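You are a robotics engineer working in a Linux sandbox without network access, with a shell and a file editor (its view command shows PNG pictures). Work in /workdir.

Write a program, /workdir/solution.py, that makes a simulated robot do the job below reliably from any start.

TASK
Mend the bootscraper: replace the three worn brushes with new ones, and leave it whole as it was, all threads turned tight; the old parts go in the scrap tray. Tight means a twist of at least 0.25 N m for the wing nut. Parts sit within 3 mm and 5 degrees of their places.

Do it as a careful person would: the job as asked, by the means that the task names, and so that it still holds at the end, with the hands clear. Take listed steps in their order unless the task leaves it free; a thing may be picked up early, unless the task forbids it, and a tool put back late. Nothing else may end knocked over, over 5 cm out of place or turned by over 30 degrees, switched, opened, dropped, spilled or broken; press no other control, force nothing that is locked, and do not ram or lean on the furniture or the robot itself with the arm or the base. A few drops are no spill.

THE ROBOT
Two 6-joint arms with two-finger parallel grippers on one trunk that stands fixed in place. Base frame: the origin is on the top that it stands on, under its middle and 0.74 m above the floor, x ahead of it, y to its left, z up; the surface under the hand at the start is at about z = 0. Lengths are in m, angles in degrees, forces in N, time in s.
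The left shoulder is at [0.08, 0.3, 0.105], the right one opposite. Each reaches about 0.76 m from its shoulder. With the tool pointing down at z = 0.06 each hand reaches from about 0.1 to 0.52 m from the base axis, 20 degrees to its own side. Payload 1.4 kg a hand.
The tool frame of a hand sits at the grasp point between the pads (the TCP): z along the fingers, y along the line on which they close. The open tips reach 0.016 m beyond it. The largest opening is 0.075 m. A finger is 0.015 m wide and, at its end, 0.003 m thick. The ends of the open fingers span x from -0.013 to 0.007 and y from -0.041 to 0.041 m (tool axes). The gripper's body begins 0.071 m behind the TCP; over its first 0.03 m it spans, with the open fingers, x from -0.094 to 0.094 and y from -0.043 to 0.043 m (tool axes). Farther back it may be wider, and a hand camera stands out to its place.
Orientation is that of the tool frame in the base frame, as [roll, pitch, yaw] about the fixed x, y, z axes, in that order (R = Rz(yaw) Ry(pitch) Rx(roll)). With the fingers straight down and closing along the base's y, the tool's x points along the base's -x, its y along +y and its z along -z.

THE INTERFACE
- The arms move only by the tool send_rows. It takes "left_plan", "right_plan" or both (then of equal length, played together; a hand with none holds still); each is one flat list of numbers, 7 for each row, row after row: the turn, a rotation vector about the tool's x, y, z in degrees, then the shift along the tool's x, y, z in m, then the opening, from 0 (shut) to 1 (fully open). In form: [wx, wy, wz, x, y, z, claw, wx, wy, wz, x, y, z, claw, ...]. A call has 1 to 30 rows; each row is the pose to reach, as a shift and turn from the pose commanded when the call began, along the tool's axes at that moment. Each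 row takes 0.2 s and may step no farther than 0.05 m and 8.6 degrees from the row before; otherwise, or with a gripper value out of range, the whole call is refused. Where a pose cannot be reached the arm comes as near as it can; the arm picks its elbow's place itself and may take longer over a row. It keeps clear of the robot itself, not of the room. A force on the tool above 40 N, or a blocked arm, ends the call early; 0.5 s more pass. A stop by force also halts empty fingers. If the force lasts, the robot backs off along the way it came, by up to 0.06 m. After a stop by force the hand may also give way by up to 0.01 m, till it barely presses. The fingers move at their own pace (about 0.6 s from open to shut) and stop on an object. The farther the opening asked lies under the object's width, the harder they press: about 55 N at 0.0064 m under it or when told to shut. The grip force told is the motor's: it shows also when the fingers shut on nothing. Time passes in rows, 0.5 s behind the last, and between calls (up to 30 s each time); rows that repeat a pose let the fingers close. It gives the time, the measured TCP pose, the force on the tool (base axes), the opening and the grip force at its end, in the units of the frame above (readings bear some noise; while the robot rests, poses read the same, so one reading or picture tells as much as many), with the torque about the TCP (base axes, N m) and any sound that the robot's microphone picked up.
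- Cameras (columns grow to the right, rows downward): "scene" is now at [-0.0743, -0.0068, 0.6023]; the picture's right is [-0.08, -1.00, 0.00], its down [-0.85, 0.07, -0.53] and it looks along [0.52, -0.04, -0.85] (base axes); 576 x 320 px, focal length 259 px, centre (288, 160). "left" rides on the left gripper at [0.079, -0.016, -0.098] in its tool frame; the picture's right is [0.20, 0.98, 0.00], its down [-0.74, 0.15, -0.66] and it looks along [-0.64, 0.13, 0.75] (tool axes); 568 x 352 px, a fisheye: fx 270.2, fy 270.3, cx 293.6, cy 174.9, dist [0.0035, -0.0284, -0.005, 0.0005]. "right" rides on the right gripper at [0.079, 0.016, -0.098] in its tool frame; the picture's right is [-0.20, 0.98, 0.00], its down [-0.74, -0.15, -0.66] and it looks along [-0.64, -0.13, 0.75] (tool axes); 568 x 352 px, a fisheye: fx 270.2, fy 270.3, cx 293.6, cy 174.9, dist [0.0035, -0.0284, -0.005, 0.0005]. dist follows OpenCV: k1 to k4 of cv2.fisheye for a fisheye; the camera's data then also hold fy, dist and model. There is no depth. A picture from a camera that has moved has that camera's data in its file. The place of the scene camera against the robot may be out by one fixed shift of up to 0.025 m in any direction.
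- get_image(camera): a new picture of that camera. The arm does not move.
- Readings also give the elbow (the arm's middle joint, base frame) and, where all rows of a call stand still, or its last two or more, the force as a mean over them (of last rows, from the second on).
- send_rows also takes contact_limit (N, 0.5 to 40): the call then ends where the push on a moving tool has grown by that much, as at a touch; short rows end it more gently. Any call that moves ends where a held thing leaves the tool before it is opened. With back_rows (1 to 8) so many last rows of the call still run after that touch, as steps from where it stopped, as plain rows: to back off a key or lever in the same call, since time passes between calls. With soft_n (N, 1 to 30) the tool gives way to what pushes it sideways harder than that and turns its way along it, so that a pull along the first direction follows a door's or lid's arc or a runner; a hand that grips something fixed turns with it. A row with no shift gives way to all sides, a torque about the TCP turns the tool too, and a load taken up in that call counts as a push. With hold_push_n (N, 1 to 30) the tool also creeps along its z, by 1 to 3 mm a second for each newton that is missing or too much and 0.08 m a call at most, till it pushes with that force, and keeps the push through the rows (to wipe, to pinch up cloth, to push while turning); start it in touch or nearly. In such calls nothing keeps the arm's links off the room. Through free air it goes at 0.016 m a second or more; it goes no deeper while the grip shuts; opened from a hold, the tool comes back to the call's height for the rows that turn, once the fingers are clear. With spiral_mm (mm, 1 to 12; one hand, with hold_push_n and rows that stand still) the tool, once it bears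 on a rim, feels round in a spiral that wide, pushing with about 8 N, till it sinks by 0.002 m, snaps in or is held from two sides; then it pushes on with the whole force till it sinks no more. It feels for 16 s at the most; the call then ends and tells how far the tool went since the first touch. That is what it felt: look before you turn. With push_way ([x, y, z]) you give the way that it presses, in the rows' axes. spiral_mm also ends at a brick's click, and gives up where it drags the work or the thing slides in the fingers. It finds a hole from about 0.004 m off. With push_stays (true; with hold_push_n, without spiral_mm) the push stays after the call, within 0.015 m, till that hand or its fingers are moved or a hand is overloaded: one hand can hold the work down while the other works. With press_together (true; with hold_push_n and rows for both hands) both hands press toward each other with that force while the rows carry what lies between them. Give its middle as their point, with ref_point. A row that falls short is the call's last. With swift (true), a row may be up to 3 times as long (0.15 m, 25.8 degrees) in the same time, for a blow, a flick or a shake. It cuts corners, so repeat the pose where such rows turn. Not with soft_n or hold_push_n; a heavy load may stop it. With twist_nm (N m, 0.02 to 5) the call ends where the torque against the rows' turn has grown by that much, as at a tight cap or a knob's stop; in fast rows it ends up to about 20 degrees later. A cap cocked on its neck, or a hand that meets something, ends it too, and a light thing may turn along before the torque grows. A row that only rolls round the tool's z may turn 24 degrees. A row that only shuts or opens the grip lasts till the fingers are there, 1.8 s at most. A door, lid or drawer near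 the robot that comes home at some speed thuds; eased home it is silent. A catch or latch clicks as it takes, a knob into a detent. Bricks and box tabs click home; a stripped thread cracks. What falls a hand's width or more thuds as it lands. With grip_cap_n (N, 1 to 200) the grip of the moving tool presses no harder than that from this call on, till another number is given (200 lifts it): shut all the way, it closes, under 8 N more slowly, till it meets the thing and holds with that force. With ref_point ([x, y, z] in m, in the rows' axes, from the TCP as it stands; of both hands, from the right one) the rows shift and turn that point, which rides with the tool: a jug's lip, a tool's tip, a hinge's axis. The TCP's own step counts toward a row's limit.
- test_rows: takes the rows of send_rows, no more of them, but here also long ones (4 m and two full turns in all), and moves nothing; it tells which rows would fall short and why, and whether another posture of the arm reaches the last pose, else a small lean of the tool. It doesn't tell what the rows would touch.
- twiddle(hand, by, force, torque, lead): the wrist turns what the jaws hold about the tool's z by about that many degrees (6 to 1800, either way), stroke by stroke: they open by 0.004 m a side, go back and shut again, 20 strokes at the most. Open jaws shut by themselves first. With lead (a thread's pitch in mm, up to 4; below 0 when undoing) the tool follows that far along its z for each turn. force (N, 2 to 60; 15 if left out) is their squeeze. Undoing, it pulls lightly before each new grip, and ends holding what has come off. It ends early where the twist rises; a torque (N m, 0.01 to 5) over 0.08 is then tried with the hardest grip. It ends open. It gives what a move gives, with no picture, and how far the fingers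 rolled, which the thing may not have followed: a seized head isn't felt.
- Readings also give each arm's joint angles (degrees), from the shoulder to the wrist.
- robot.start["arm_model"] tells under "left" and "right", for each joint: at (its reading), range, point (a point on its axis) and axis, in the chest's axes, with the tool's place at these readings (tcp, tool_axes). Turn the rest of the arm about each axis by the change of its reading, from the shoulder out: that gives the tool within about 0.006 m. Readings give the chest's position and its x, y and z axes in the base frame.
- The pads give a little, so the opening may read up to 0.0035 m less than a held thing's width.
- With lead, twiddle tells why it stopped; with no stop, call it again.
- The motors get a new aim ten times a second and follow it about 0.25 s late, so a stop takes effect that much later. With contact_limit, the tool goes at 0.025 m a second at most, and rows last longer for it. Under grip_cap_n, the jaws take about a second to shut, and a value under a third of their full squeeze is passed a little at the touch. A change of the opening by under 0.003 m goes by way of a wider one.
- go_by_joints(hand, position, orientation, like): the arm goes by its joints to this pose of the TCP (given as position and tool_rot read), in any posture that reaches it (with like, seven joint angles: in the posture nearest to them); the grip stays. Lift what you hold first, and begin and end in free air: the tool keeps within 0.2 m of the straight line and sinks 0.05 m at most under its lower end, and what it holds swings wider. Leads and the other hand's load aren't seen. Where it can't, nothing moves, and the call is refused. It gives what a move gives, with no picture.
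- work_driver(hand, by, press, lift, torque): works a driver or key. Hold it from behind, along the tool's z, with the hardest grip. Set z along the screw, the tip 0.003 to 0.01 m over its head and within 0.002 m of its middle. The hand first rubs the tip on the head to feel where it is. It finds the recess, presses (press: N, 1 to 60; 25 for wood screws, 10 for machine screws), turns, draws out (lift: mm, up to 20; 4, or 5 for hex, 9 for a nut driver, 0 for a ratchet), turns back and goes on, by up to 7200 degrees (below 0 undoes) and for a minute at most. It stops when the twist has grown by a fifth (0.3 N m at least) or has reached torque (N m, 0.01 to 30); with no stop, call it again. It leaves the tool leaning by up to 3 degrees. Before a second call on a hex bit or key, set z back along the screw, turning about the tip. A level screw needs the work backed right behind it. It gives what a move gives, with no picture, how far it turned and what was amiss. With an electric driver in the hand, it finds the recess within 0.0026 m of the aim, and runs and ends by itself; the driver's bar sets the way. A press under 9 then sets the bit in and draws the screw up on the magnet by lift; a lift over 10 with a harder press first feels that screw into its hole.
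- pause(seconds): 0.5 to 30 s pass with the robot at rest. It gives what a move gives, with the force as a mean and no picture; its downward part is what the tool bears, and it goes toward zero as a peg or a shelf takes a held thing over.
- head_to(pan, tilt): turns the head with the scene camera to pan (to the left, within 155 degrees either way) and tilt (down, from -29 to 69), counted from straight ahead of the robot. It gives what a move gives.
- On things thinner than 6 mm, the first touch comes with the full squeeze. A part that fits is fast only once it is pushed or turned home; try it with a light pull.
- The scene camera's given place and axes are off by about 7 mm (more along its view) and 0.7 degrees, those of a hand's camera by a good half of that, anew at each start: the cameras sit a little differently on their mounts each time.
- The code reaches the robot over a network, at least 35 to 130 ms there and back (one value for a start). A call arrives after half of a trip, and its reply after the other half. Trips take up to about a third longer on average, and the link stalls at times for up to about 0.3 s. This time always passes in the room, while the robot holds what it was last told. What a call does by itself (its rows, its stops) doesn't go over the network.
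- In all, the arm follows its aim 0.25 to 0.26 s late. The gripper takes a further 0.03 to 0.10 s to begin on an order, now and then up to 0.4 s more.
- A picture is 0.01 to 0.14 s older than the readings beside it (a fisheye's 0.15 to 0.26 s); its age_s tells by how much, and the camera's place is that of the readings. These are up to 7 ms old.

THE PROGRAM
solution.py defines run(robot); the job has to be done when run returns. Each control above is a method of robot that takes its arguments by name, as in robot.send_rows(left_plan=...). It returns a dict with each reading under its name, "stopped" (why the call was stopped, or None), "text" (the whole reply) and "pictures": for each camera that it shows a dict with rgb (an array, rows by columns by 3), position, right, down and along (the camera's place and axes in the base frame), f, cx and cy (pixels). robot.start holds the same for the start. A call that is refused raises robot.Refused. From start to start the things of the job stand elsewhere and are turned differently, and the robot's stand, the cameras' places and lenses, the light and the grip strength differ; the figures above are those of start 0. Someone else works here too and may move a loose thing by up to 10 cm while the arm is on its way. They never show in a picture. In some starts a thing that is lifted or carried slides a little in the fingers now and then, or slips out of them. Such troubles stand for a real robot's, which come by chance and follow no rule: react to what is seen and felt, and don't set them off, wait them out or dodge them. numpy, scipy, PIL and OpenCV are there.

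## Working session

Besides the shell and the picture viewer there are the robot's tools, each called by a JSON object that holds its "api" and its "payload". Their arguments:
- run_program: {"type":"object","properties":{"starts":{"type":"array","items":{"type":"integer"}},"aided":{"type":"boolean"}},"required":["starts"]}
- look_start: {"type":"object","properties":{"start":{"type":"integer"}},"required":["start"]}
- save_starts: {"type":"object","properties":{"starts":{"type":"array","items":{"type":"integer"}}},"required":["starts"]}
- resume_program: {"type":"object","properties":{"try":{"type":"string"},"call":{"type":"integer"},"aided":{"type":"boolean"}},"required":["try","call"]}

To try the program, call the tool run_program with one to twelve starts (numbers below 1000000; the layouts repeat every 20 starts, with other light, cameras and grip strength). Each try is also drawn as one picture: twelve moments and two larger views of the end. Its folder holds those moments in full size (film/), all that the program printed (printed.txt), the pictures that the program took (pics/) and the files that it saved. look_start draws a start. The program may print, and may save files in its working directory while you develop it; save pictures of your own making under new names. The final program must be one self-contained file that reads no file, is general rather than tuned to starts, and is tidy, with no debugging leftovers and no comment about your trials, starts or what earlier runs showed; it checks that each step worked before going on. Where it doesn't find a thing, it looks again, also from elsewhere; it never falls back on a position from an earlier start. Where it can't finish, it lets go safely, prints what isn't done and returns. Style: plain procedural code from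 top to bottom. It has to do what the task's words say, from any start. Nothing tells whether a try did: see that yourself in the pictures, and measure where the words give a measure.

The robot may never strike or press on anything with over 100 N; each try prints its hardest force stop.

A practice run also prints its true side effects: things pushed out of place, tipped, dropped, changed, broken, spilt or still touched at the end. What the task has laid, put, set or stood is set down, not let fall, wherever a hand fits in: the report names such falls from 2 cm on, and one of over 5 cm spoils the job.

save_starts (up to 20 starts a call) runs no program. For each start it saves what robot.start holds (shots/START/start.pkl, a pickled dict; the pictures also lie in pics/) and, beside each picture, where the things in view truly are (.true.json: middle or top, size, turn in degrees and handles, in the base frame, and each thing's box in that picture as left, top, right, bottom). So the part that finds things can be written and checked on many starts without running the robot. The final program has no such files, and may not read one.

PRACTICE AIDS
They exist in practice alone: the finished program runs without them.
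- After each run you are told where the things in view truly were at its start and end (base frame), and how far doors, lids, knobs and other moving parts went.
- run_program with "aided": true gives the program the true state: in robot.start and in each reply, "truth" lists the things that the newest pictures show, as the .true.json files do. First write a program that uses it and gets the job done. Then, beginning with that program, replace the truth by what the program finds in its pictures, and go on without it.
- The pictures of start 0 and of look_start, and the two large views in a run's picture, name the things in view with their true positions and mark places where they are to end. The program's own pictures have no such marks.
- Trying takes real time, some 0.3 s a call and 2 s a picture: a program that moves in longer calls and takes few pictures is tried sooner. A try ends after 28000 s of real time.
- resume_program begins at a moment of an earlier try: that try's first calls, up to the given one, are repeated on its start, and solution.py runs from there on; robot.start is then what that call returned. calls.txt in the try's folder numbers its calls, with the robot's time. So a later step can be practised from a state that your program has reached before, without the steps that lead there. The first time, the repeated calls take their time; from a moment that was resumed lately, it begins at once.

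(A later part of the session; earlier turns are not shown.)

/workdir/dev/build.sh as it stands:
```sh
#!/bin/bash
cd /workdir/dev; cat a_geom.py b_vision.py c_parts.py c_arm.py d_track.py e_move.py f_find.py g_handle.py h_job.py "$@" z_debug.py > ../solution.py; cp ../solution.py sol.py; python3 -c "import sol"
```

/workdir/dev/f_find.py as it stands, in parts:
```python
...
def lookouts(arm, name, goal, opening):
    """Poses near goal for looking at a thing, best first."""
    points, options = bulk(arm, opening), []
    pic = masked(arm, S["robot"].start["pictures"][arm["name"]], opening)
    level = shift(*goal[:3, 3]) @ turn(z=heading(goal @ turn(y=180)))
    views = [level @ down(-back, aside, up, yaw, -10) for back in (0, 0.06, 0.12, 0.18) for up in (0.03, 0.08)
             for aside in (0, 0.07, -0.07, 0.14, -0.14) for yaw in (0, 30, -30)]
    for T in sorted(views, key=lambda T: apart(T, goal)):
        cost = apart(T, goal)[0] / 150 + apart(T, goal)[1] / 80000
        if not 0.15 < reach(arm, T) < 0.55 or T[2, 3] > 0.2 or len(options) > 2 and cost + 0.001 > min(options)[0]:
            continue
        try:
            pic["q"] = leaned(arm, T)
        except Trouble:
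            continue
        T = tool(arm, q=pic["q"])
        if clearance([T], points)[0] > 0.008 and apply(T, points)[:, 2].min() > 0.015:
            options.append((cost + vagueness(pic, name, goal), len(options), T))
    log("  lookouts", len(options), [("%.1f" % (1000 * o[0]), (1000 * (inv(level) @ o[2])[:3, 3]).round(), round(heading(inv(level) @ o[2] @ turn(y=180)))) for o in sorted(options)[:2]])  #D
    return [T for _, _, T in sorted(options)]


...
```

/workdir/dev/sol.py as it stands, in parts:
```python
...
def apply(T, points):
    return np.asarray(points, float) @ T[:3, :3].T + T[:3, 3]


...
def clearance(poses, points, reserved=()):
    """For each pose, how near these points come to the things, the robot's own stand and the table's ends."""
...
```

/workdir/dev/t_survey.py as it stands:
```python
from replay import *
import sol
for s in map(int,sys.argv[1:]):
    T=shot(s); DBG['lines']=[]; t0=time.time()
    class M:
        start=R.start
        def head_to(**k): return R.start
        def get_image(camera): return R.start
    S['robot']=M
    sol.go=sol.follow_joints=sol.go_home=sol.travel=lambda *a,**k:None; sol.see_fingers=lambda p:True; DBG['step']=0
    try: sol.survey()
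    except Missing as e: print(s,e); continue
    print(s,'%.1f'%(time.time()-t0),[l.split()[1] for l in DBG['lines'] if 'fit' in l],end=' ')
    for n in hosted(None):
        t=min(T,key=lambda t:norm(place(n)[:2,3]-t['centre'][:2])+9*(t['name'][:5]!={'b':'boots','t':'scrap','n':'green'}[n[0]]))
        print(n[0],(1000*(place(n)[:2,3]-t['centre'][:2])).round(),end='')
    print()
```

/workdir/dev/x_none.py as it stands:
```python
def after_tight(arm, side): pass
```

```bash
cd /workdir/dev; python3 - <<'EOF'
s=open('f_find.py').read()
s=s.replace('''        if clearance([T], points)[0] > 0.008 and apply(T, points)[:, 2].min() > 0.015:
''','''        x, _, z = apply(T, points).T
        if clearance([T], points)[0] > 0.008 and z.min() > 0.015 and x.max() < max(apply(goal, points)[:, 0].max(), 0.4) + 0.02:
''')
open('f_find.py','w').write(s)
EOF
echo "MAX_TROUBLES=8; MAX_TIME=1300" > x5.py; ./build.sh x_none.py; (python3 mock.py 1 0 4 13 > /tmp/a.txt &  python3 mock.py 1 3 17 15 > /tmp/b.txt; wait); cat /tmp/a.txt /tmp/b.txt; python3 t_survey.py 0 2 3 17 2>&1 | tail -12 | cut -c1-220
```

```text
start 0 t 417 cpu 71 leaf 46 elbow 133 spare [-2.3, 8.9, 8.9, 8.9] | rs:r15 ls:r15 wb:r10 wb:r10 wb:r10 nb:l10 nb:r10 nb:l10 nb:r10 nb:l10 ls:r15 lw:r10 rs:r15 rw:r10 []
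start 4 t 398 cpu 59 leaf -0 elbow 293 spare [8.3, 8.4, 8.9, 9.0] | rs:l15 ls:l15 wb:r10 wb:l10 wb:r10 wb:r20 nb:l10 nb:l10 nb:l10 ls:l15 lw:l10 rs:l15 rw:r10 []
start 13 t 423 cpu 60 leaf 27 elbow 142 spare [4.7, 8.7, 8.9, 8.9] | rs:r15 ls:r15 wb:r10 wb:r10 wb:r10 nb:l10 nb:r10 nb:l10 nb:r10 nb:l30/-5 ls:r15 lw:r10 rs:r15 rw:r10 []
start 3 t 420 cpu 70 leaf 51 elbow 339 spare [3.6, 3.7, 5.4, 7.7] | rs:l15 ls:l15 wb:r20 wb:l10 wb:r10 wb:l10 nb:l10 nb:l10 nb:l10/5 ls:l15 lw:l10 rs:l15 rw:l10 []
start 17 t 384 cpu 52 leaf 53 elbow 129 spare [3.3, 6.2, 7.8, 7.8] | rs:r15 ls:l15 wb:r10 wb:r10 wb:r10 nb:l10 nb:l10 nb:l10 ls:l15 lw:l10 rs:r15 rw:r10 []
start 15 t 429 cpu 58 leaf 41 elbow 131 spare [6.9, 7.0, 8.9, 8.9] | rs:r15 ls:r15 wb:r10 wb:r10 wb:r10 nb:l10 nb:r10 nb:l10 nb:r10 nb:l10 ls:r15 lw:r10 rs:r15 rw:r10 []
0 6.3 ['1.00', '0.98', '1.00', '0.48', '1.00', '1.00', '1.00', '0.97', '1.00', '0.98'] b [ 1. -3.]t [ 5. -5.]n [-3. -3.]n [-3. -6.]n [-3. -5.]
2 5.9 ['1.00', '0.80', '1.00', '1.00', '1.00', '1.00', '1.00', '0.94'] b [-1.  4.]t [5. 9.]n [4. 7.]n [3. 8.]n [3. 7.]
3 the bootscraper, the tray or a new brush is nowhere to be seen
17 7.3 ['1.00', '0.99', '1.00', '0.68', '1.00', '1.00', '1.00', '1.00', '1.00', '0.87'] b [ 4. -9.]t [ 3. -9.]n [ 5. -7.]n [ 3. -8.]n [ 7. -7.]
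```

```bash
cd /workdir/dev; grep -n -B6 -A4 "room -2.3" /tmp/mock_0.txt | cut -c1-170; ./build.sh x5.py
```

```text
179-  TEST [141. 125.  20.] every row is in reach
180-GRIP new brush 1 left [ 0.003 -0.     0.02 ] lean 10 0
181-  lookouts 13 [('2.7', array([ -0., -70.,  80.]), 0), ('3.4', array([ -0., -70.,  30.]), 0)]
182-  TEST [144.  55. 100.] every row is in reach
183- travel height 0.10 room 13.1 rows 8
184-t164 c118 l [143.5  54.9  99.8] yaw 2.0 z [-9.9 -0.3] lag [-0.3 -0.5  0.5  0.4  0.4 -0.3] F [0 0 0] Mz 0.6 gap 50.0 0   
185: travel height 0.07 room -2.3 rows 3
186-t165 c119 l [141.1 124.9  69.8] yaw 2.0 z [9.9 0.3] lag [-0.3  0.5 -0.5  0.4 -0.4 -0.3] F [0 0 0] Mz 0.6 gap 50.0 0   
187-t166 c120 l [141.1 124.9  19.8] yaw 2.0 z [9.9 0.3] lag [-0.2 -0.5 -0.5  0.4 -0.4 -0.3] F [0 0 0] Mz 0.6 gap 50.0 0   
188-t167 c121 l [141.1 124.9  19.8] yaw 2.0 z [9.9 0.3] lag [-0.2 -0.5 -0.5  0.4 -0.4 -0.3] F [0 0 0] Mz 0.6 gap 40.0 50   
189-t168 c122 l [141.  125.   34.7] yaw 2.0 z [9.9 0.4] lag [-0.2  0.6  0.7 -0.3 -0.4 -0.3] F [0 0 0] Mz 0.6 gap 40.0 50   
```

```bash
cd /workdir/dev; sed -i 's/if clearance(\[T\], points)\[0\] > 0.008 and z.min()/if clearance([T], points)[0] > 0.015 and z.min()/' f_find.py; ./build.sh x5.py
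```

```text
(no output)
```

{"api": "run_program", "payload": {"starts": [0,2,3,4,5,13,15,17], "aided": true}}

```text
start 0: the program ran to its end; ended at 665 s after 454 calls; force stops 1, the hardest at 40 N; side effects: bb side0 is still touched; picture: runs/008_start0/film.png
truly, at the start (base frame, m): green sole brush middle [0.144, 0.125, 0.019], turned -178.0 degrees; green sole brush middle [0.315, 0.211, 0.019], turned -88.0 degrees; green sole brush middle [0.505, 0.229, 0.019], turned 151.0 degrees; black side brush middle [0.385, -0.022, 0.054], turned 90.0 degrees; black side brush middle [0.385, -0.193, 0.054], turned -90.0 degrees; wing nut middle [0.385, -0.006, 0.097], turned -90.0 degrees; wing nut middle [0.385, -0.209, 0.097], turned -90.0 degrees; worn brush middle [0.323, -0.108, 0.027], turned -90.0 degrees; worn brush middle [0.385, -0.108, 0.027], turned -90.0 degrees; worn brush middle [0.447, -0.108, 0.027], turned -90.0 degrees; scrap top [0.395, -0.408, 0.004], turned -90.0 degrees; scrap tray middle [0.395, -0.408, 0.018], turned -90.0 degrees; bootscraper base middle [0.385, -0.108, 0.05], turned -90.0 degrees; leaflet middle [0.639, -0.107, 0.133], turned -90.0 degrees
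truly, at the end (base frame, m): green sole brush middle [0.447, -0.106, 0.034], turned 90.0 degrees; green sole brush middle [0.384, -0.105, 0.034], turned -89.0 degrees; green sole brush middle [0.323, -0.108, 0.027], turned 90.0 degrees; black side brush middle [0.385, -0.021, 0.16], turned 90.0 degrees; black side brush middle [0.201, -0.494, 0.032], turned -179.0 degrees; wing nut middle [0.21, -0.183, 0.011], turned 173.0 degrees; wing nut middle [0.033, -0.471, 0.011], turned -19.0 degrees; worn brush middle [0.463, -0.407, 0.023], turned -90.0 degrees; worn brush middle [0.397, -0.411, 0.023], turned -90.0 degrees; worn brush middle [0.327, -0.407, 0.023], turned 90.0 degrees; scrap top [0.395, -0.408, 0.004], turned -90.0 degrees; bootscraper base middle [0.385, -0.108, 0.05], turned -90.0 degrees; leaflet middle [0.639, -0.107, 0.133], turned -90.0 degrees; scrap tray middle [0.395, -0.408, 0.018], turned -90.0 degrees
Trying again: the tray was not at its place
Trying again: the fingers did not get down beside the new brush 3
Trying again: the new brush 3 did not go down into its place
Trying again: the fingers did not get down beside the new brush 1
Trying again: the left side brush did not go down into its place
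Trying again: the left side brush did not go down into its place
Trying again: the left side brush did not go down into its place
Trying again: the left side brush did not go down into its place
Trying again: the left side brush did not go down into its place

start 2: the program ran to its end; ended at 380 s after 225 calls; force stops 0; side effects: none; picture: runs/008_start2/film.png
truly, at the start (base frame, m): green sole brush middle [0.251, 0.257, 0.019], turned -167.0 degrees; green sole brush middle [0.418, 0.327, 0.019], turned -93.0 degrees; green sole brush middle [0.485, 0.283, 0.019], turned -89.0 degrees; black side brush middle [0.385, 0.078, 0.054], turned 90.0 degrees; black side brush middle [0.385, -0.093, 0.054], turned -90.0 degrees; wing nut middle [0.385, 0.094, 0.097], turned -90.0 degrees; wing nut middle [0.385, -0.109, 0.097], turned -90.0 degrees; worn brush middle [0.323, -0.008, 0.027], turned -90.0 degrees; worn brush middle [0.385, -0.008, 0.027], turned -90.0 degrees; worn brush middle [0.447, -0.008, 0.027], turned -90.0 degrees; scrap top [0.395, -0.308, 0.004], turned -90.0 degrees; scrap tray middle [0.395, -0.308, 0.018], turned -90.0 degrees; bootscraper base middle [0.385, -0.008, 0.05], turned -90.0 degrees; leaflet middle [0.631, -0.003, 0.133], turned -93.0 degrees
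truly, at the end (base frame, m): green sole brush middle [0.251, 0.257, 0.019], turned -167.0 degrees; green sole brush middle [0.418, 0.327, 0.019], turned -93.0 degrees; green sole brush middle [0.485, 0.283, 0.019], turned -89.0 degrees; black side brush middle [0.236, 0.445, 0.032], turned 91.0 degrees; black side brush middle [0.211, -0.458, 0.032], turned -89.0 degrees; wing nut middle [0.037, 0.476, 0.011], turned -6.0 degrees; wing nut middle [0.034, -0.472, 0.011], turned 168.0 degrees; worn brush middle [0.462, -0.312, 0.023], turned -91.0 degrees; worn brush middle [0.334, 0.003, 0.038], turned -99.0 degrees; worn brush middle [0.447, -0.008, 0.027], turned -90.0 degrees; scrap top [0.395, -0.307, 0.004], turned -90.0 degrees; scrap tray middle [0.395, -0.307, 0.018], turned -90.0 degrees; table tennis ball middle [0.115, -0.788, 0.028], turned 90.0 degrees; drinks bottle middle [0.38, -0.798, 0.077], turned -90.0 degrees; kit caddy middle [0.28, -0.842, 0.023], turned -90.0 degrees; table tennis ball middle [0.115, -0.858, 0.028], turned 90.0 degrees
Trying again: the worn brush 2 slipped out of the fingers
Not done: no hand can take hold of the worn brush 2

start 3: the program ran to its end; ended at 538 s after 327 calls; force stops 0; side effects: none; picture: runs/008_start3/film.png
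truly, at the start (base frame, m): green sole brush middle [0.134, 0.447, 0.019], turned 106.0 degrees; green sole brush middle [0.359, 0.46, 0.019], turned -93.0 degrees; green sole brush middle [0.516, 0.563, 0.019], turned 129.0 degrees; black side brush middle [0.385, 0.278, 0.054], turned 90.0 degrees; black side brush middle [0.385, 0.107, 0.054], turned -90.0 degrees; wing nut middle [0.385, 0.294, 0.097], turned -90.0 degrees; wing nut middle [0.385, 0.091, 0.097], turned -90.0 degrees; worn brush middle [0.323, 0.192, 0.027], turned -90.0 degrees; worn brush middle [0.385, 0.192, 0.027], turned -90.0 degrees; worn brush middle [0.447, 0.192, 0.027], turned -90.0 degrees; scrap top [0.395, -0.108, 0.004], turned -90.0 degrees; bootscraper base middle [0.385, 0.192, 0.05], turned -90.0 degrees; scrap tray middle [0.395, -0.108, 0.018], turned -90.0 degrees; leaflet middle [0.639, 0.189, 0.133], turned -92.0 degrees; drinks bottle middle [0.38, -0.598, 0.077], turned -90.0 degrees; kit caddy middle [0.28, -0.642, 0.023], turned -90.0 degrees
truly, at the end (base frame, m): green sole brush middle [0.134, 0.447, 0.019], turned 106.0 degrees; green sole brush middle [0.359, 0.46, 0.019], turned -93.0 degrees; green sole brush middle [0.516, 0.563, 0.019], turned 129.0 degrees; black side brush middle [0.043, 0.562, 0.032], turned -180.0 degrees; black side brush middle [0.204, 0.553, 0.032], turned 0.0 degrees; wing nut middle [0.195, 0.193, 0.011], turned 33.0 degrees; wing nut middle [0.253, 0.383, 0.011], turned -4.0 degrees; worn brush middle [0.462, -0.11, 0.023], turned -90.0 degrees; worn brush middle [0.162, 0.012, 0.019], turned 90.0 degrees; worn brush middle [0.447, 0.193, 0.027], turned -90.0 degrees; scrap top [0.395, -0.108, 0.004], turned -90.0 degrees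; scrap tray middle [0.395, -0.108, 0.018], turned -90.0 degrees; table tennis ball middle [0.115, -0.588, 0.028], turned 90.0 degrees; bootscraper base middle [0.385, 0.193, 0.05], turned -90.0 degrees; drinks bottle middle [0.38, -0.598, 0.077], turned -90.0 degrees; kit caddy middle [0.28, -0.642, 0.023], turned -90.0 degrees
Trying again: the worn brush 1 does not come up
Trying again: the worn brush 2 was not at its place
Trying again: the right arm was held up on its way
Trying again: the right arm was held up on its way
Trying again: the right arm was held up on its way
Trying again: the right arm was held up on its way
Trying again: the right arm was held up on its way
Trying again: the worn brush 2 was not at its place
Trying again: the worn brush 2 was not at its place

start 4: the program ran to its end; ended at 610 s after 345 calls; force stops 0; side effects: none; picture: runs/008_start4/film.png
truly, at the start (base frame, m): green sole brush middle [0.244, 0.413, 0.019], turned 123.0 degrees; green sole brush middle [0.405, 0.352, 0.019], turned -87.0 degrees; green sole brush middle [0.552, 0.445, 0.019], turned 90.0 degrees; black side brush middle [0.385, 0.178, 0.054], turned 90.0 degrees; black side brush middle [0.385, 0.007, 0.054], turned -90.0 degrees; wing nut middle [0.385, 0.194, 0.097], turned -90.0 degrees; wing nut middle [0.385, -0.009, 0.097], turned -90.0 degrees; worn brush middle [0.323, 0.092, 0.027], turned -90.0 degrees; worn brush middle [0.385, 0.092, 0.027], turned -90.0 degrees; worn brush middle [0.447, 0.092, 0.027], turned -90.0 degrees; scrap top [0.395, -0.208, 0.004], turned -90.0 degrees; scrap tray middle [0.395, -0.208, 0.018], turned -90.0 degrees; bootscraper base middle [0.385, 0.092, 0.05], turned -90.0 degrees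; leaflet middle [0.628, 0.105, 0.133], turned -92.0 degrees; drinks bottle middle [0.38, -0.698, 0.077], turned -90.0 degrees
truly, at the end (base frame, m): green sole brush middle [0.244, 0.413, 0.019], turned 123.0 degrees; green sole brush middle [0.405, 0.352, 0.019], turned -87.0 degrees; green sole brush middle [0.552, 0.445, 0.019], turned 90.0 degrees; black side brush middle [0.084, 0.522, 0.032], turned -46.0 degrees; wing nut middle [0.223, 0.276, 0.011], turned 84.0 degrees; wing nut middle [0.205, 0.202, 0.011], turned -109.0 degrees; worn brush middle [0.46, -0.211, 0.023], turned -90.0 degrees; worn brush middle [0.156, 0.006, 0.019], turned -90.0 degrees; worn brush middle [0.447, 0.093, 0.027], turned -90.0 degrees; scrap top [0.397, -0.208, 0.004], turned -90.0 degrees; scrap tray middle [0.397, -0.208, 0.018], turned -90.0 degrees; bootscraper base middle [0.385, 0.093, 0.05], turned -90.0 degrees; table tennis ball middle [0.115, -0.688, 0.028], turned 90.0 degrees; drinks bottle middle [0.38, -0.698, 0.077], turned -90.0 degrees; kit caddy middle [0.28, -0.742, 0.023], turned -90.0 degrees; table tennis ball middle [0.115, -0.758, 0.028], turned 90.0 degrees
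Trying again: the worn brush 2 was not at its place
Trying again: the worn brush 2 was not at its place
Trying again: the left arm was held up on its way
Trying again: the left arm was held up on its way
Trying again: the left arm was held up on its way
Trying again: the left arm was held up on its way
Trying again: the left arm was held up on its way
Trying again: the left arm was held up on its way
Trying again: the left arm was held up on its way

start 5: the program ran to its end; ended at 172 s after 98 calls; force stops 0; side effects: none; picture: runs/008_start5/film.png
truly, at the start (base frame, m): green sole brush middle [0.157, 0.119, 0.019], turned -67.0 degrees; green sole brush middle [0.284, 0.233, 0.019], turned -85.0 degrees; green sole brush middle [0.467, 0.264, 0.019], turned -173.0 degrees; black side brush middle [0.335, 0.028, 0.054], turned 90.0 degrees; black side brush middle [0.335, -0.143, 0.054], turned -90.0 degrees; wing nut middle [0.335, 0.044, 0.097], turned -90.0 degrees; wing nut middle [0.335, -0.159, 0.097], turned -90.0 degrees; worn brush middle [0.273, -0.058, 0.027], turned -90.0 degrees; worn brush middle [0.335, -0.058, 0.027], turned -90.0 degrees; worn brush middle [0.397, -0.058, 0.027], turned -90.0 degrees; scrap top [0.345, -0.358, 0.004], turned -90.0 degrees; scrap tray middle [0.345, -0.358, 0.018], turned -90.0 degrees; bootscraper base middle [0.335, -0.058, 0.05], turned -90.0 degrees; leaflet middle [0.584, -0.049, 0.133], turned -93.0 degrees
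truly, at the end (base frame, m): green sole brush middle [0.157, 0.119, 0.019], turned -67.0 degrees; green sole brush middle [0.284, 0.233, 0.019], turned -85.0 degrees; green sole brush middle [0.467, 0.264, 0.019], turned -173.0 degrees; black side brush middle [0.335, 0.028, 0.054], turned 90.0 degrees; black side brush middle [0.335, -0.144, 0.054], turned -90.0 degrees; wing nut middle [0.335, 0.044, 0.097], turned -90.0 degrees; wing nut middle [0.166, -0.457, 0.011], turned 173.0 degrees; worn brush middle [0.273, -0.058, 0.027], turned -90.0 degrees; worn brush middle [0.335, -0.058, 0.027], turned -90.0 degrees; worn brush middle [0.397, -0.058, 0.027], turned -90.0 degrees; scrap top [0.345, -0.358, 0.004], turned -90.0 degrees; scrap tray middle [0.345, -0.358, 0.018], turned -90.0 degrees; table tennis ball middle [0.065, -0.838, 0.028], turned 90.0 degrees; bootscraper base middle [0.335, -0.058, 0.05], turned -90.0 degrees
Trying again: the right side brush slipped out of the fingers
Not done: no hand can take hold of the right side brush

start 13: the program ran to its end; ended at 187 s after 113 calls; force stops 0; side effects: none; picture: runs/008_start13/film.png
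truly, at the start (base frame, m): green sole brush middle [0.146, 0.113, 0.019], turned -61.0 degrees; green sole brush middle [0.42, 0.172, 0.019], turned 80.0 degrees; green sole brush middle [0.644, 0.198, 0.019], turned -62.0 degrees; black side brush middle [0.385, -0.022, 0.054], turned 90.0 degrees; black side brush middle [0.385, -0.193, 0.054], turned -90.0 degrees; wing nut middle [0.385, -0.006, 0.097], turned -90.0 degrees; wing nut middle [0.385, -0.209, 0.097], turned -90.0 degrees; worn brush middle [0.323, -0.108, 0.027], turned -90.0 degrees; worn brush middle [0.385, -0.108, 0.027], turned -90.0 degrees; worn brush middle [0.447, -0.108, 0.027], turned -90.0 degrees; scrap top [0.395, -0.408, 0.004], turned -90.0 degrees; scrap tray middle [0.395, -0.408, 0.018], turned -90.0 degrees; bootscraper base middle [0.385, -0.108, 0.05], turned -90.0 degrees; leaflet middle [0.64, -0.129, 0.133], turned -91.0 degrees
truly, at the end (base frame, m): green sole brush middle [0.146, 0.113, 0.019], turned -61.0 degrees; green sole brush middle [0.42, 0.172, 0.019], turned 80.0 degrees; green sole brush middle [0.644, 0.198, 0.019], turned -62.0 degrees; black side brush middle [0.382, -0.046, 0.054], turned 90.0 degrees; black side brush middle [0.39, -0.221, 0.077], turned -125.0 degrees; wing nut middle [0.382, -0.03, 0.097], turned -90.0 degrees; wing nut middle [0.208, -0.416, 0.011], turned 36.0 degrees; worn brush middle [0.319, -0.132, 0.027], turned -91.0 degrees; worn brush middle [0.382, -0.131, 0.027], turned -90.0 degrees; worn brush middle [0.443, -0.132, 0.027], turned -90.0 degrees; scrap top [0.395, -0.408, 0.004], turned -90.0 degrees; scrap tray middle [0.395, -0.408, 0.018], turned -90.0 degrees; bootscraper base middle [0.381, -0.132, 0.05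], turned -90.0 degrees
Trying again: the right side brush slipped out of the fingers
Trying again: the right side brush was not at its place
Not done: no hand can take hold of the right side brush

start 15: the program ran to its end; ended at 477 s after 281 calls; force stops 0; side effects: bb worn1 is still touched; picture: runs/008_start15/film.png
truly, at the start (base frame, m): green sole brush middle [0.188, 0.234, 0.019], turned -75.0 degrees; green sole brush middle [0.358, 0.104, 0.019], turned 7.0 degrees; green sole brush middle [0.572, 0.198, 0.019], turned -43.0 degrees; black side brush middle [0.335, -0.022, 0.054], turned 90.0 degrees; black side brush middle [0.335, -0.193, 0.054], turned -90.0 degrees; wing nut middle [0.335, -0.006, 0.097], turned -90.0 degrees; wing nut middle [0.335, -0.209, 0.097], turned -90.0 degrees; worn brush middle [0.273, -0.108, 0.027], turned -90.0 degrees; worn brush middle [0.335, -0.108, 0.027], turned -90.0 degrees; worn brush middle [0.397, -0.108, 0.027], turned -90.0 degrees; scrap top [0.345, -0.408, 0.004], turned -90.0 degrees; scrap tray middle [0.345, -0.408, 0.018], turned -90.0 degrees; leaflet middle [0.576, -0.228, 0.133], turned -92.0 degrees; bootscraper base middle [0.335, -0.108, 0.05], turned -90.0 degrees
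truly, at the end (base frame, m): green sole brush middle [0.188, 0.234, 0.019], turned -75.0 degrees; green sole brush middle [0.358, 0.104, 0.019], turned 7.0 degrees; green sole brush middle [0.572, 0.198, 0.019], turned -43.0 degrees; black side brush middle [0.338, -0.585, 0.032], turned 90.0 degrees; black side brush middle [0.099, -0.563, 0.032], turned 90.0 degrees; wing nut middle [0.17, -0.168, 0.011], turned 176.0 degrees; worn brush middle [0.41, -0.404, 0.023], turned 90.0 degrees; worn brush middle [0.181, -0.424, 0.147], turned 136.0 degrees; worn brush middle [0.397, -0.108, 0.027], turned -90.0 degrees; scrap top [0.345, -0.407, 0.004], turned -90.0 degrees; scrap tray middle [0.345, -0.407, 0.018], turned -90.0 degrees; bootscraper base middle [0.335, -0.108, 0.05], turned -90.0 degrees; leaflet middle [0.576, -0.228, 0.133], turned -92.0 degrees
Trying again: the tray was not at its place
Trying again: the tray was not at its place
Trying again: the tray was not at its place
Trying again: the tray was not at its place
Trying again: the tray was not at its place
Trying again: the tray was not at its place
Trying again: the tray was not at its place
Trying again: the tray was not at its place
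Trying again: the tray was not at its place

start 17: the program ran to its end; ended at 534 s after 340 calls; force stops 0; side effects: bb brush0 is still touched; picture: runs/008_start17/film.png
truly, at the start (base frame, m): green sole brush middle [0.164, 0.212, 0.019], turned 80.0 degrees; green sole brush middle [0.382, 0.364, 0.019], turned 83.0 degrees; green sole brush middle [0.55, 0.295, 0.019], turned 132.0 degrees; black side brush middle [0.335, 0.028, 0.054], turned 90.0 degrees; black side brush middle [0.335, -0.143, 0.054], turned -90.0 degrees; wing nut middle [0.335, 0.044, 0.097], turned -90.0 degrees; wing nut middle [0.335, -0.159, 0.097], turned -90.0 degrees; worn brush middle [0.273, -0.058, 0.027], turned -90.0 degrees; worn brush middle [0.335, -0.058, 0.027], turned -90.0 degrees; worn brush middle [0.397, -0.058, 0.027], turned -90.0 degrees; scrap top [0.345, -0.358, 0.004], turned -90.0 degrees; scrap tray middle [0.345, -0.358, 0.018], turned -90.0 degrees; bootscraper base middle [0.335, -0.058, 0.05], turned -90.0 degrees; leaflet middle [0.589, -0.057, 0.133], turned -90.0 degrees
truly, at the end (base frame, m): green sole brush middle [0.397, -0.057, 0.063], turned 90.0 degrees; green sole brush middle [0.382, 0.364, 0.019], turned 83.0 degrees; black side brush middle [0.317, 0.187, 0.032], turned 89.0 degrees; black side brush middle [0.095, -0.545, 0.032], turned 91.0 degrees; wing nut middle [0.275, 0.398, 0.011], turned -48.0 degrees; wing nut middle [0.255, -0.553, 0.011], turned -8.0 degrees; worn brush middle [0.408, -0.357, 0.023], turned -90.0 degrees; worn brush middle [0.345, -0.359, 0.023], turned -90.0 degrees; worn brush middle [0.281, -0.357, 0.023], turned -90.0 degrees; scrap top [0.347, -0.357, 0.004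], turned -90.0 degrees; bootscraper base middle [0.335, -0.058, 0.05], turned -90.0 degrees; leaflet middle [0.589, -0.057, 0.133], turned -90.0 degrees; scrap tray middle [0.347, -0.357, 0.018], turned -90.0 degrees; drinks bottle middle [0.33, -0.848, 0.077], turned -90.0 degrees; table tennis ball middle [0.065, -0.838, 0.028], turned 90.0 degrees
Trying again: the tray was not at its place
Trying again: the tray was not at its place
Trying again: the tray was not at its place
Trying again: the new brush 2 did not go down into its place
Trying again: the new brush 2 did not go down into its place
Trying again: the new brush 2 did not go down into its place
Trying again: the new brush 2 did not go down into its place
Trying again: the new brush 2 did not go down into its place
Trying again: the new brush 2 did not go down into its place
```

```bash
cd /workdir/runs; for s in 2 5 13; do echo "== $s"; grep -B12 -A14 -m1 "TROUBLE.*slipped" 008_start$s/log.txt | grep -v -E "TEST|PHOTO|  see |lookouts" | cut -c1-260; done
```

```text
== 2
   fit 0.96 surprise 2.8 [ 2.  -0.7 -0.3] [-0.  -0.2  0. ]
t364 c216 r [381.9   8.4  30.5] yaw 89.8 z [ 0.6 10.3] lag [-0.  -1.3  0.3 -0.1  0.5 -0.3] F [0.8 0.7 0.5] Mz 0.02 gap 49.7 0.0   
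t365 c217 r [380.2   7.9  30.1] yaw 89.4 z [ 0.  10.2] lag [-0.  -1.2  0.1  0.4  0.1 -0. ] F [-3.1 -3.4  0.7] Mz 0.0 gap 39.2 60.1   
      TRUE worn brush 2 [385.  -8.  27.] -90.0 0 est-true [-5.  -1.7  0. ] -0.6 base [0.385, -0.008] -90.0 est-true [-2.3 -1.7]
t366 c218 r [381.1   6.8  58.9] yaw 89.3 z [-0.1 10. ] lag [-0.2  1.1  0.2 -0.1  0.1 -0.1] F [-4.1 -3.3 -3.3] Mz -0.03 gap 39.2 59.7   
t367 c219 r [342.1   7.6  57.3] yaw 89.4 z [-0.4  9.9] lag [-0.3  1.4 -0.9  0.5 -0.6 -0.5] F [3.9 4.5 0.3] Mz 0.07 gap 39.2 59.9   
      TRUE worn brush 2 [346.  -6.  54.] -90.0 1 est-true [-4.1 -4.1  0.3] -0.5 base [0.385, -0.008] -90.0 est-true [-2.3 -1.7]
 travel height 0.16 room 6.5 rows 17
t371 c221 r [307.7 -84.6 155.7] yaw 90.1 z [1.3 7.5] lag [ 40.6  -1.7 -11.6   7.4 -15.6  40.1] F [-2.2 -0.1 -2.7] Mz 0.04 gap 0.0 35.3  stopped in row 9 (right hand): the held thing left the tool; the commanded pose is now the measured one 
TROUBLE the worn brush 2 slipped out of the fingers
t372 c222 r [307.9 -84.9 155.7] yaw 90.0 z [1.2 7.6] lag [-0.1  0.  -0.   0.  -0.1 -0. ] F [-0.8 -0.4  0.5] Mz 0.0 gap 51.5 0.1   
t373 c223 r [308.5 -85.3 181.1] yaw 89.9 z [1.5 7.8] lag [-0.2 -0.8  0.8 -0.8 -0.1  0. ] F [-3.  -3.  -3.7] Mz 0.01 gap 51.5 0.1   
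NOT DONE no hand can take hold of the worn brush 2
 travel height 0.15 room 53.8 rows 19
t380 c225 r [ 201.2 -435.1  150.4] yaw -43.8 z [ 0.1 -0.3] lag [ 0.6  0.5 -0.6  0.3 -0.2 -0.1] F [ 1.7 -0.8 -0.1] Mz -0.01 gap 51.5 0.0   
== 5
   fit 0.98 surprise 5.0 [-3.1  0.7 -1.6] [-0.3  0.3  0.2]
 travel height 0.14 room 17.5 rows 7
t160 c90 r [ 341.  -140.2  119.5] yaw -0.6 z [14.8  0.2] lag [-0.2 -0.4 -0.3  0.4 -0.7 -0.1] F [2.1 1.  2.3] Mz 0.05 gap 75.0 0.1   
   fit 0.88 surprise 4.2 [-0.4  2.5  1.5] [ 0.3 -0.1  0.2]
t161 c92 r [ 342.8 -139.1   68. ] yaw -0.4 z [15.   0.1] lag [-0.  -0.5 -0.3  0.1 -0.4  0.5] F [ 1.1 -1.   1.2] Mz 0.0 gap 75.0 0.0   
t163 c93 r [ 342.8 -139.4   67.7] yaw -0.2 z [15.  0.] lag [-0.  -0.4 -0.4  0.2 -0.4  0.3] F [-0.3  0.   2.7] Mz -0.04 gap 55.6 58.6   
      TRUE right side brush [ 335. -143.   54.] -90.0 1 est-true [11.4  3.6  0. ] 89.8 base [0.335, -0.058] -90.0 est-true [12.   2.5]
t165 c94 r [ 344.5 -139.6  147.1] yaw -0.3 z [15.5  0.3] lag [-0.2 -0.7  4.7 -4.2 -0.4  0.2] F [2.6 0.3 1.1] Mz 0.01 gap 0.0 28.9  stopped in row 8 (right hand): the held thing left the tool; the commanded pose is now the measured one 
TROUBLE the right side brush slipped out of the fingers
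t167 c95 r [ 344.6 -140.   147. ] yaw -0.3 z [15.5  0.2] lag [-0.   0.  -0.   0.   0.1 -0. ] F [-0.1  0.7  0.1] Mz -0.02 gap 52.2 0.2   
t168 c96 r [ 344.  -140.2  170.7] yaw -0.2 z [15.6  0.3] lag [-0.  -0.8  1.2 -0.9  0.  -0.1] F [-2.5 -1.8 -3.2] Mz 0.0 gap 52.2 0.2   
NOT DONE no hand can take hold of the right side brush
 travel height 0.15 room 56.2 rows 9
t172 c98 r [ 199.4 -440.6  150.1] yaw -45.2 z [-0.  -0.2] lag [ 0.   0.4 -0.4 -0.4  0.7  0.4] F [ 2.9 -2.3  2.6] Mz -0.03 gap 52.2 0.0   
== 13
t167 c96 r [ 386.7 -191.   121.2] yaw -0.5 z [15.1  0.3] lag [-0.  -0.4 -0.1  0.3  0.  -0.2] F [1.3 0.3 1.8] Mz -0.03 gap 74.7 0.1   
   fit 0.95 surprise 5.1 [-1.4  3.1  0.6] [ 0.2 -0.   0.4]
t168 c98 r [ 387.5 -193.4   68.7] yaw -0.5 z [14.9 -0.1] lag [-0.2 -0.8 -0.2  0.3 -0.4 -0.3] F [ 0.1 -0.5  2.1] Mz -0.05 gap 74.7 0.1   
t170 c99 r [ 387.4 -193.    68.4] yaw -0.5 z [14.8 -0.1] lag [-0.2 -0.7 -0.2  0.4 -0.4 -0.3] F [ 0.1 -0.6  2.2] Mz 0.01 gap 55.6 58.0   
      TRUE right side brush [ 385. -193.   54.] -90.0 0 est-true [ 7.3 -0.1  0. ] 89.5 base [0.385, -0.108] -90.0 est-true [8.1 0.2]
t172 c100 r [ 388.1 -193.2  158.3] yaw -0.5 z [14.9 -0.2] lag [-0.2  0.1  1.4 -0.8 -0.3 -0.3] F [-3.  -0.1 -4.7] Mz 0.02 gap 55.4 58.1   
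      TRUE right side brush [ 384. -193.  114.] -90.0 1 est-true [ 9.1 -0.3 29.9] 89.5 base [0.385, -0.108] -90.0 est-true [8.1 0.2]
 travel height 0.16 room 12.9 rows 30
t176 c102 r [ 370.  -338.7  172.6] yaw -54.7 z [12.5 -5.8] lag [ 68.9   4.3 -28.7   7.8 -11.5 -58.1] F [-1.8  0.4 -0.6] Mz -0.02 gap 0.0 44.4  stopped in row 11 (right hand): the held thing left the tool; the commanded pose is now the measured one 
TROUBLE the right side brush slipped out of the fingers
t177 c103 r [ 370.  -338.4  172.7] yaw -54.6 z [12.5 -5.8] lag [ 0.1 -0.  -0.   0.  -0.  -0. ] F [ 0.2 -1.2  0.4] Mz 0.0 gap 51.9 0.1   
t178 c104 r [ 371.7 -338.5  196. ] yaw -54.6 z [12.4 -5.8] lag [ 0.1 -0.1  0.4 -0.6  0.   0. ] F [-3.2  0.6 -2.7] Mz 0.0 gap 51.9 0.1   
GRIP right side brush right [ 0.004 -0.016  0.046] lean 15 0
 travel height 0.13 room 40.9 rows 4
t180 c108 r [ 338.  -286.3  125.6] yaw -52.7 z [-6.1  8. ] lag [-0.2 -0.3 -0.6 -0.4  0.4 -0.5] F [-0.1 -0.8  0.6] Mz -0.01 gap 74.8 0.1   
  spots []
  spots [('0.51', array([ 437., -235.,    0.]), 144)]
   fit 1.00 surprise 0.0 [-0.  0.  0.] [-0. -0.  0.]
   fit 0.72 surprise 0.1 [-0.1  2.5 -0. ] [ 0.  -0.  -0.3]
```

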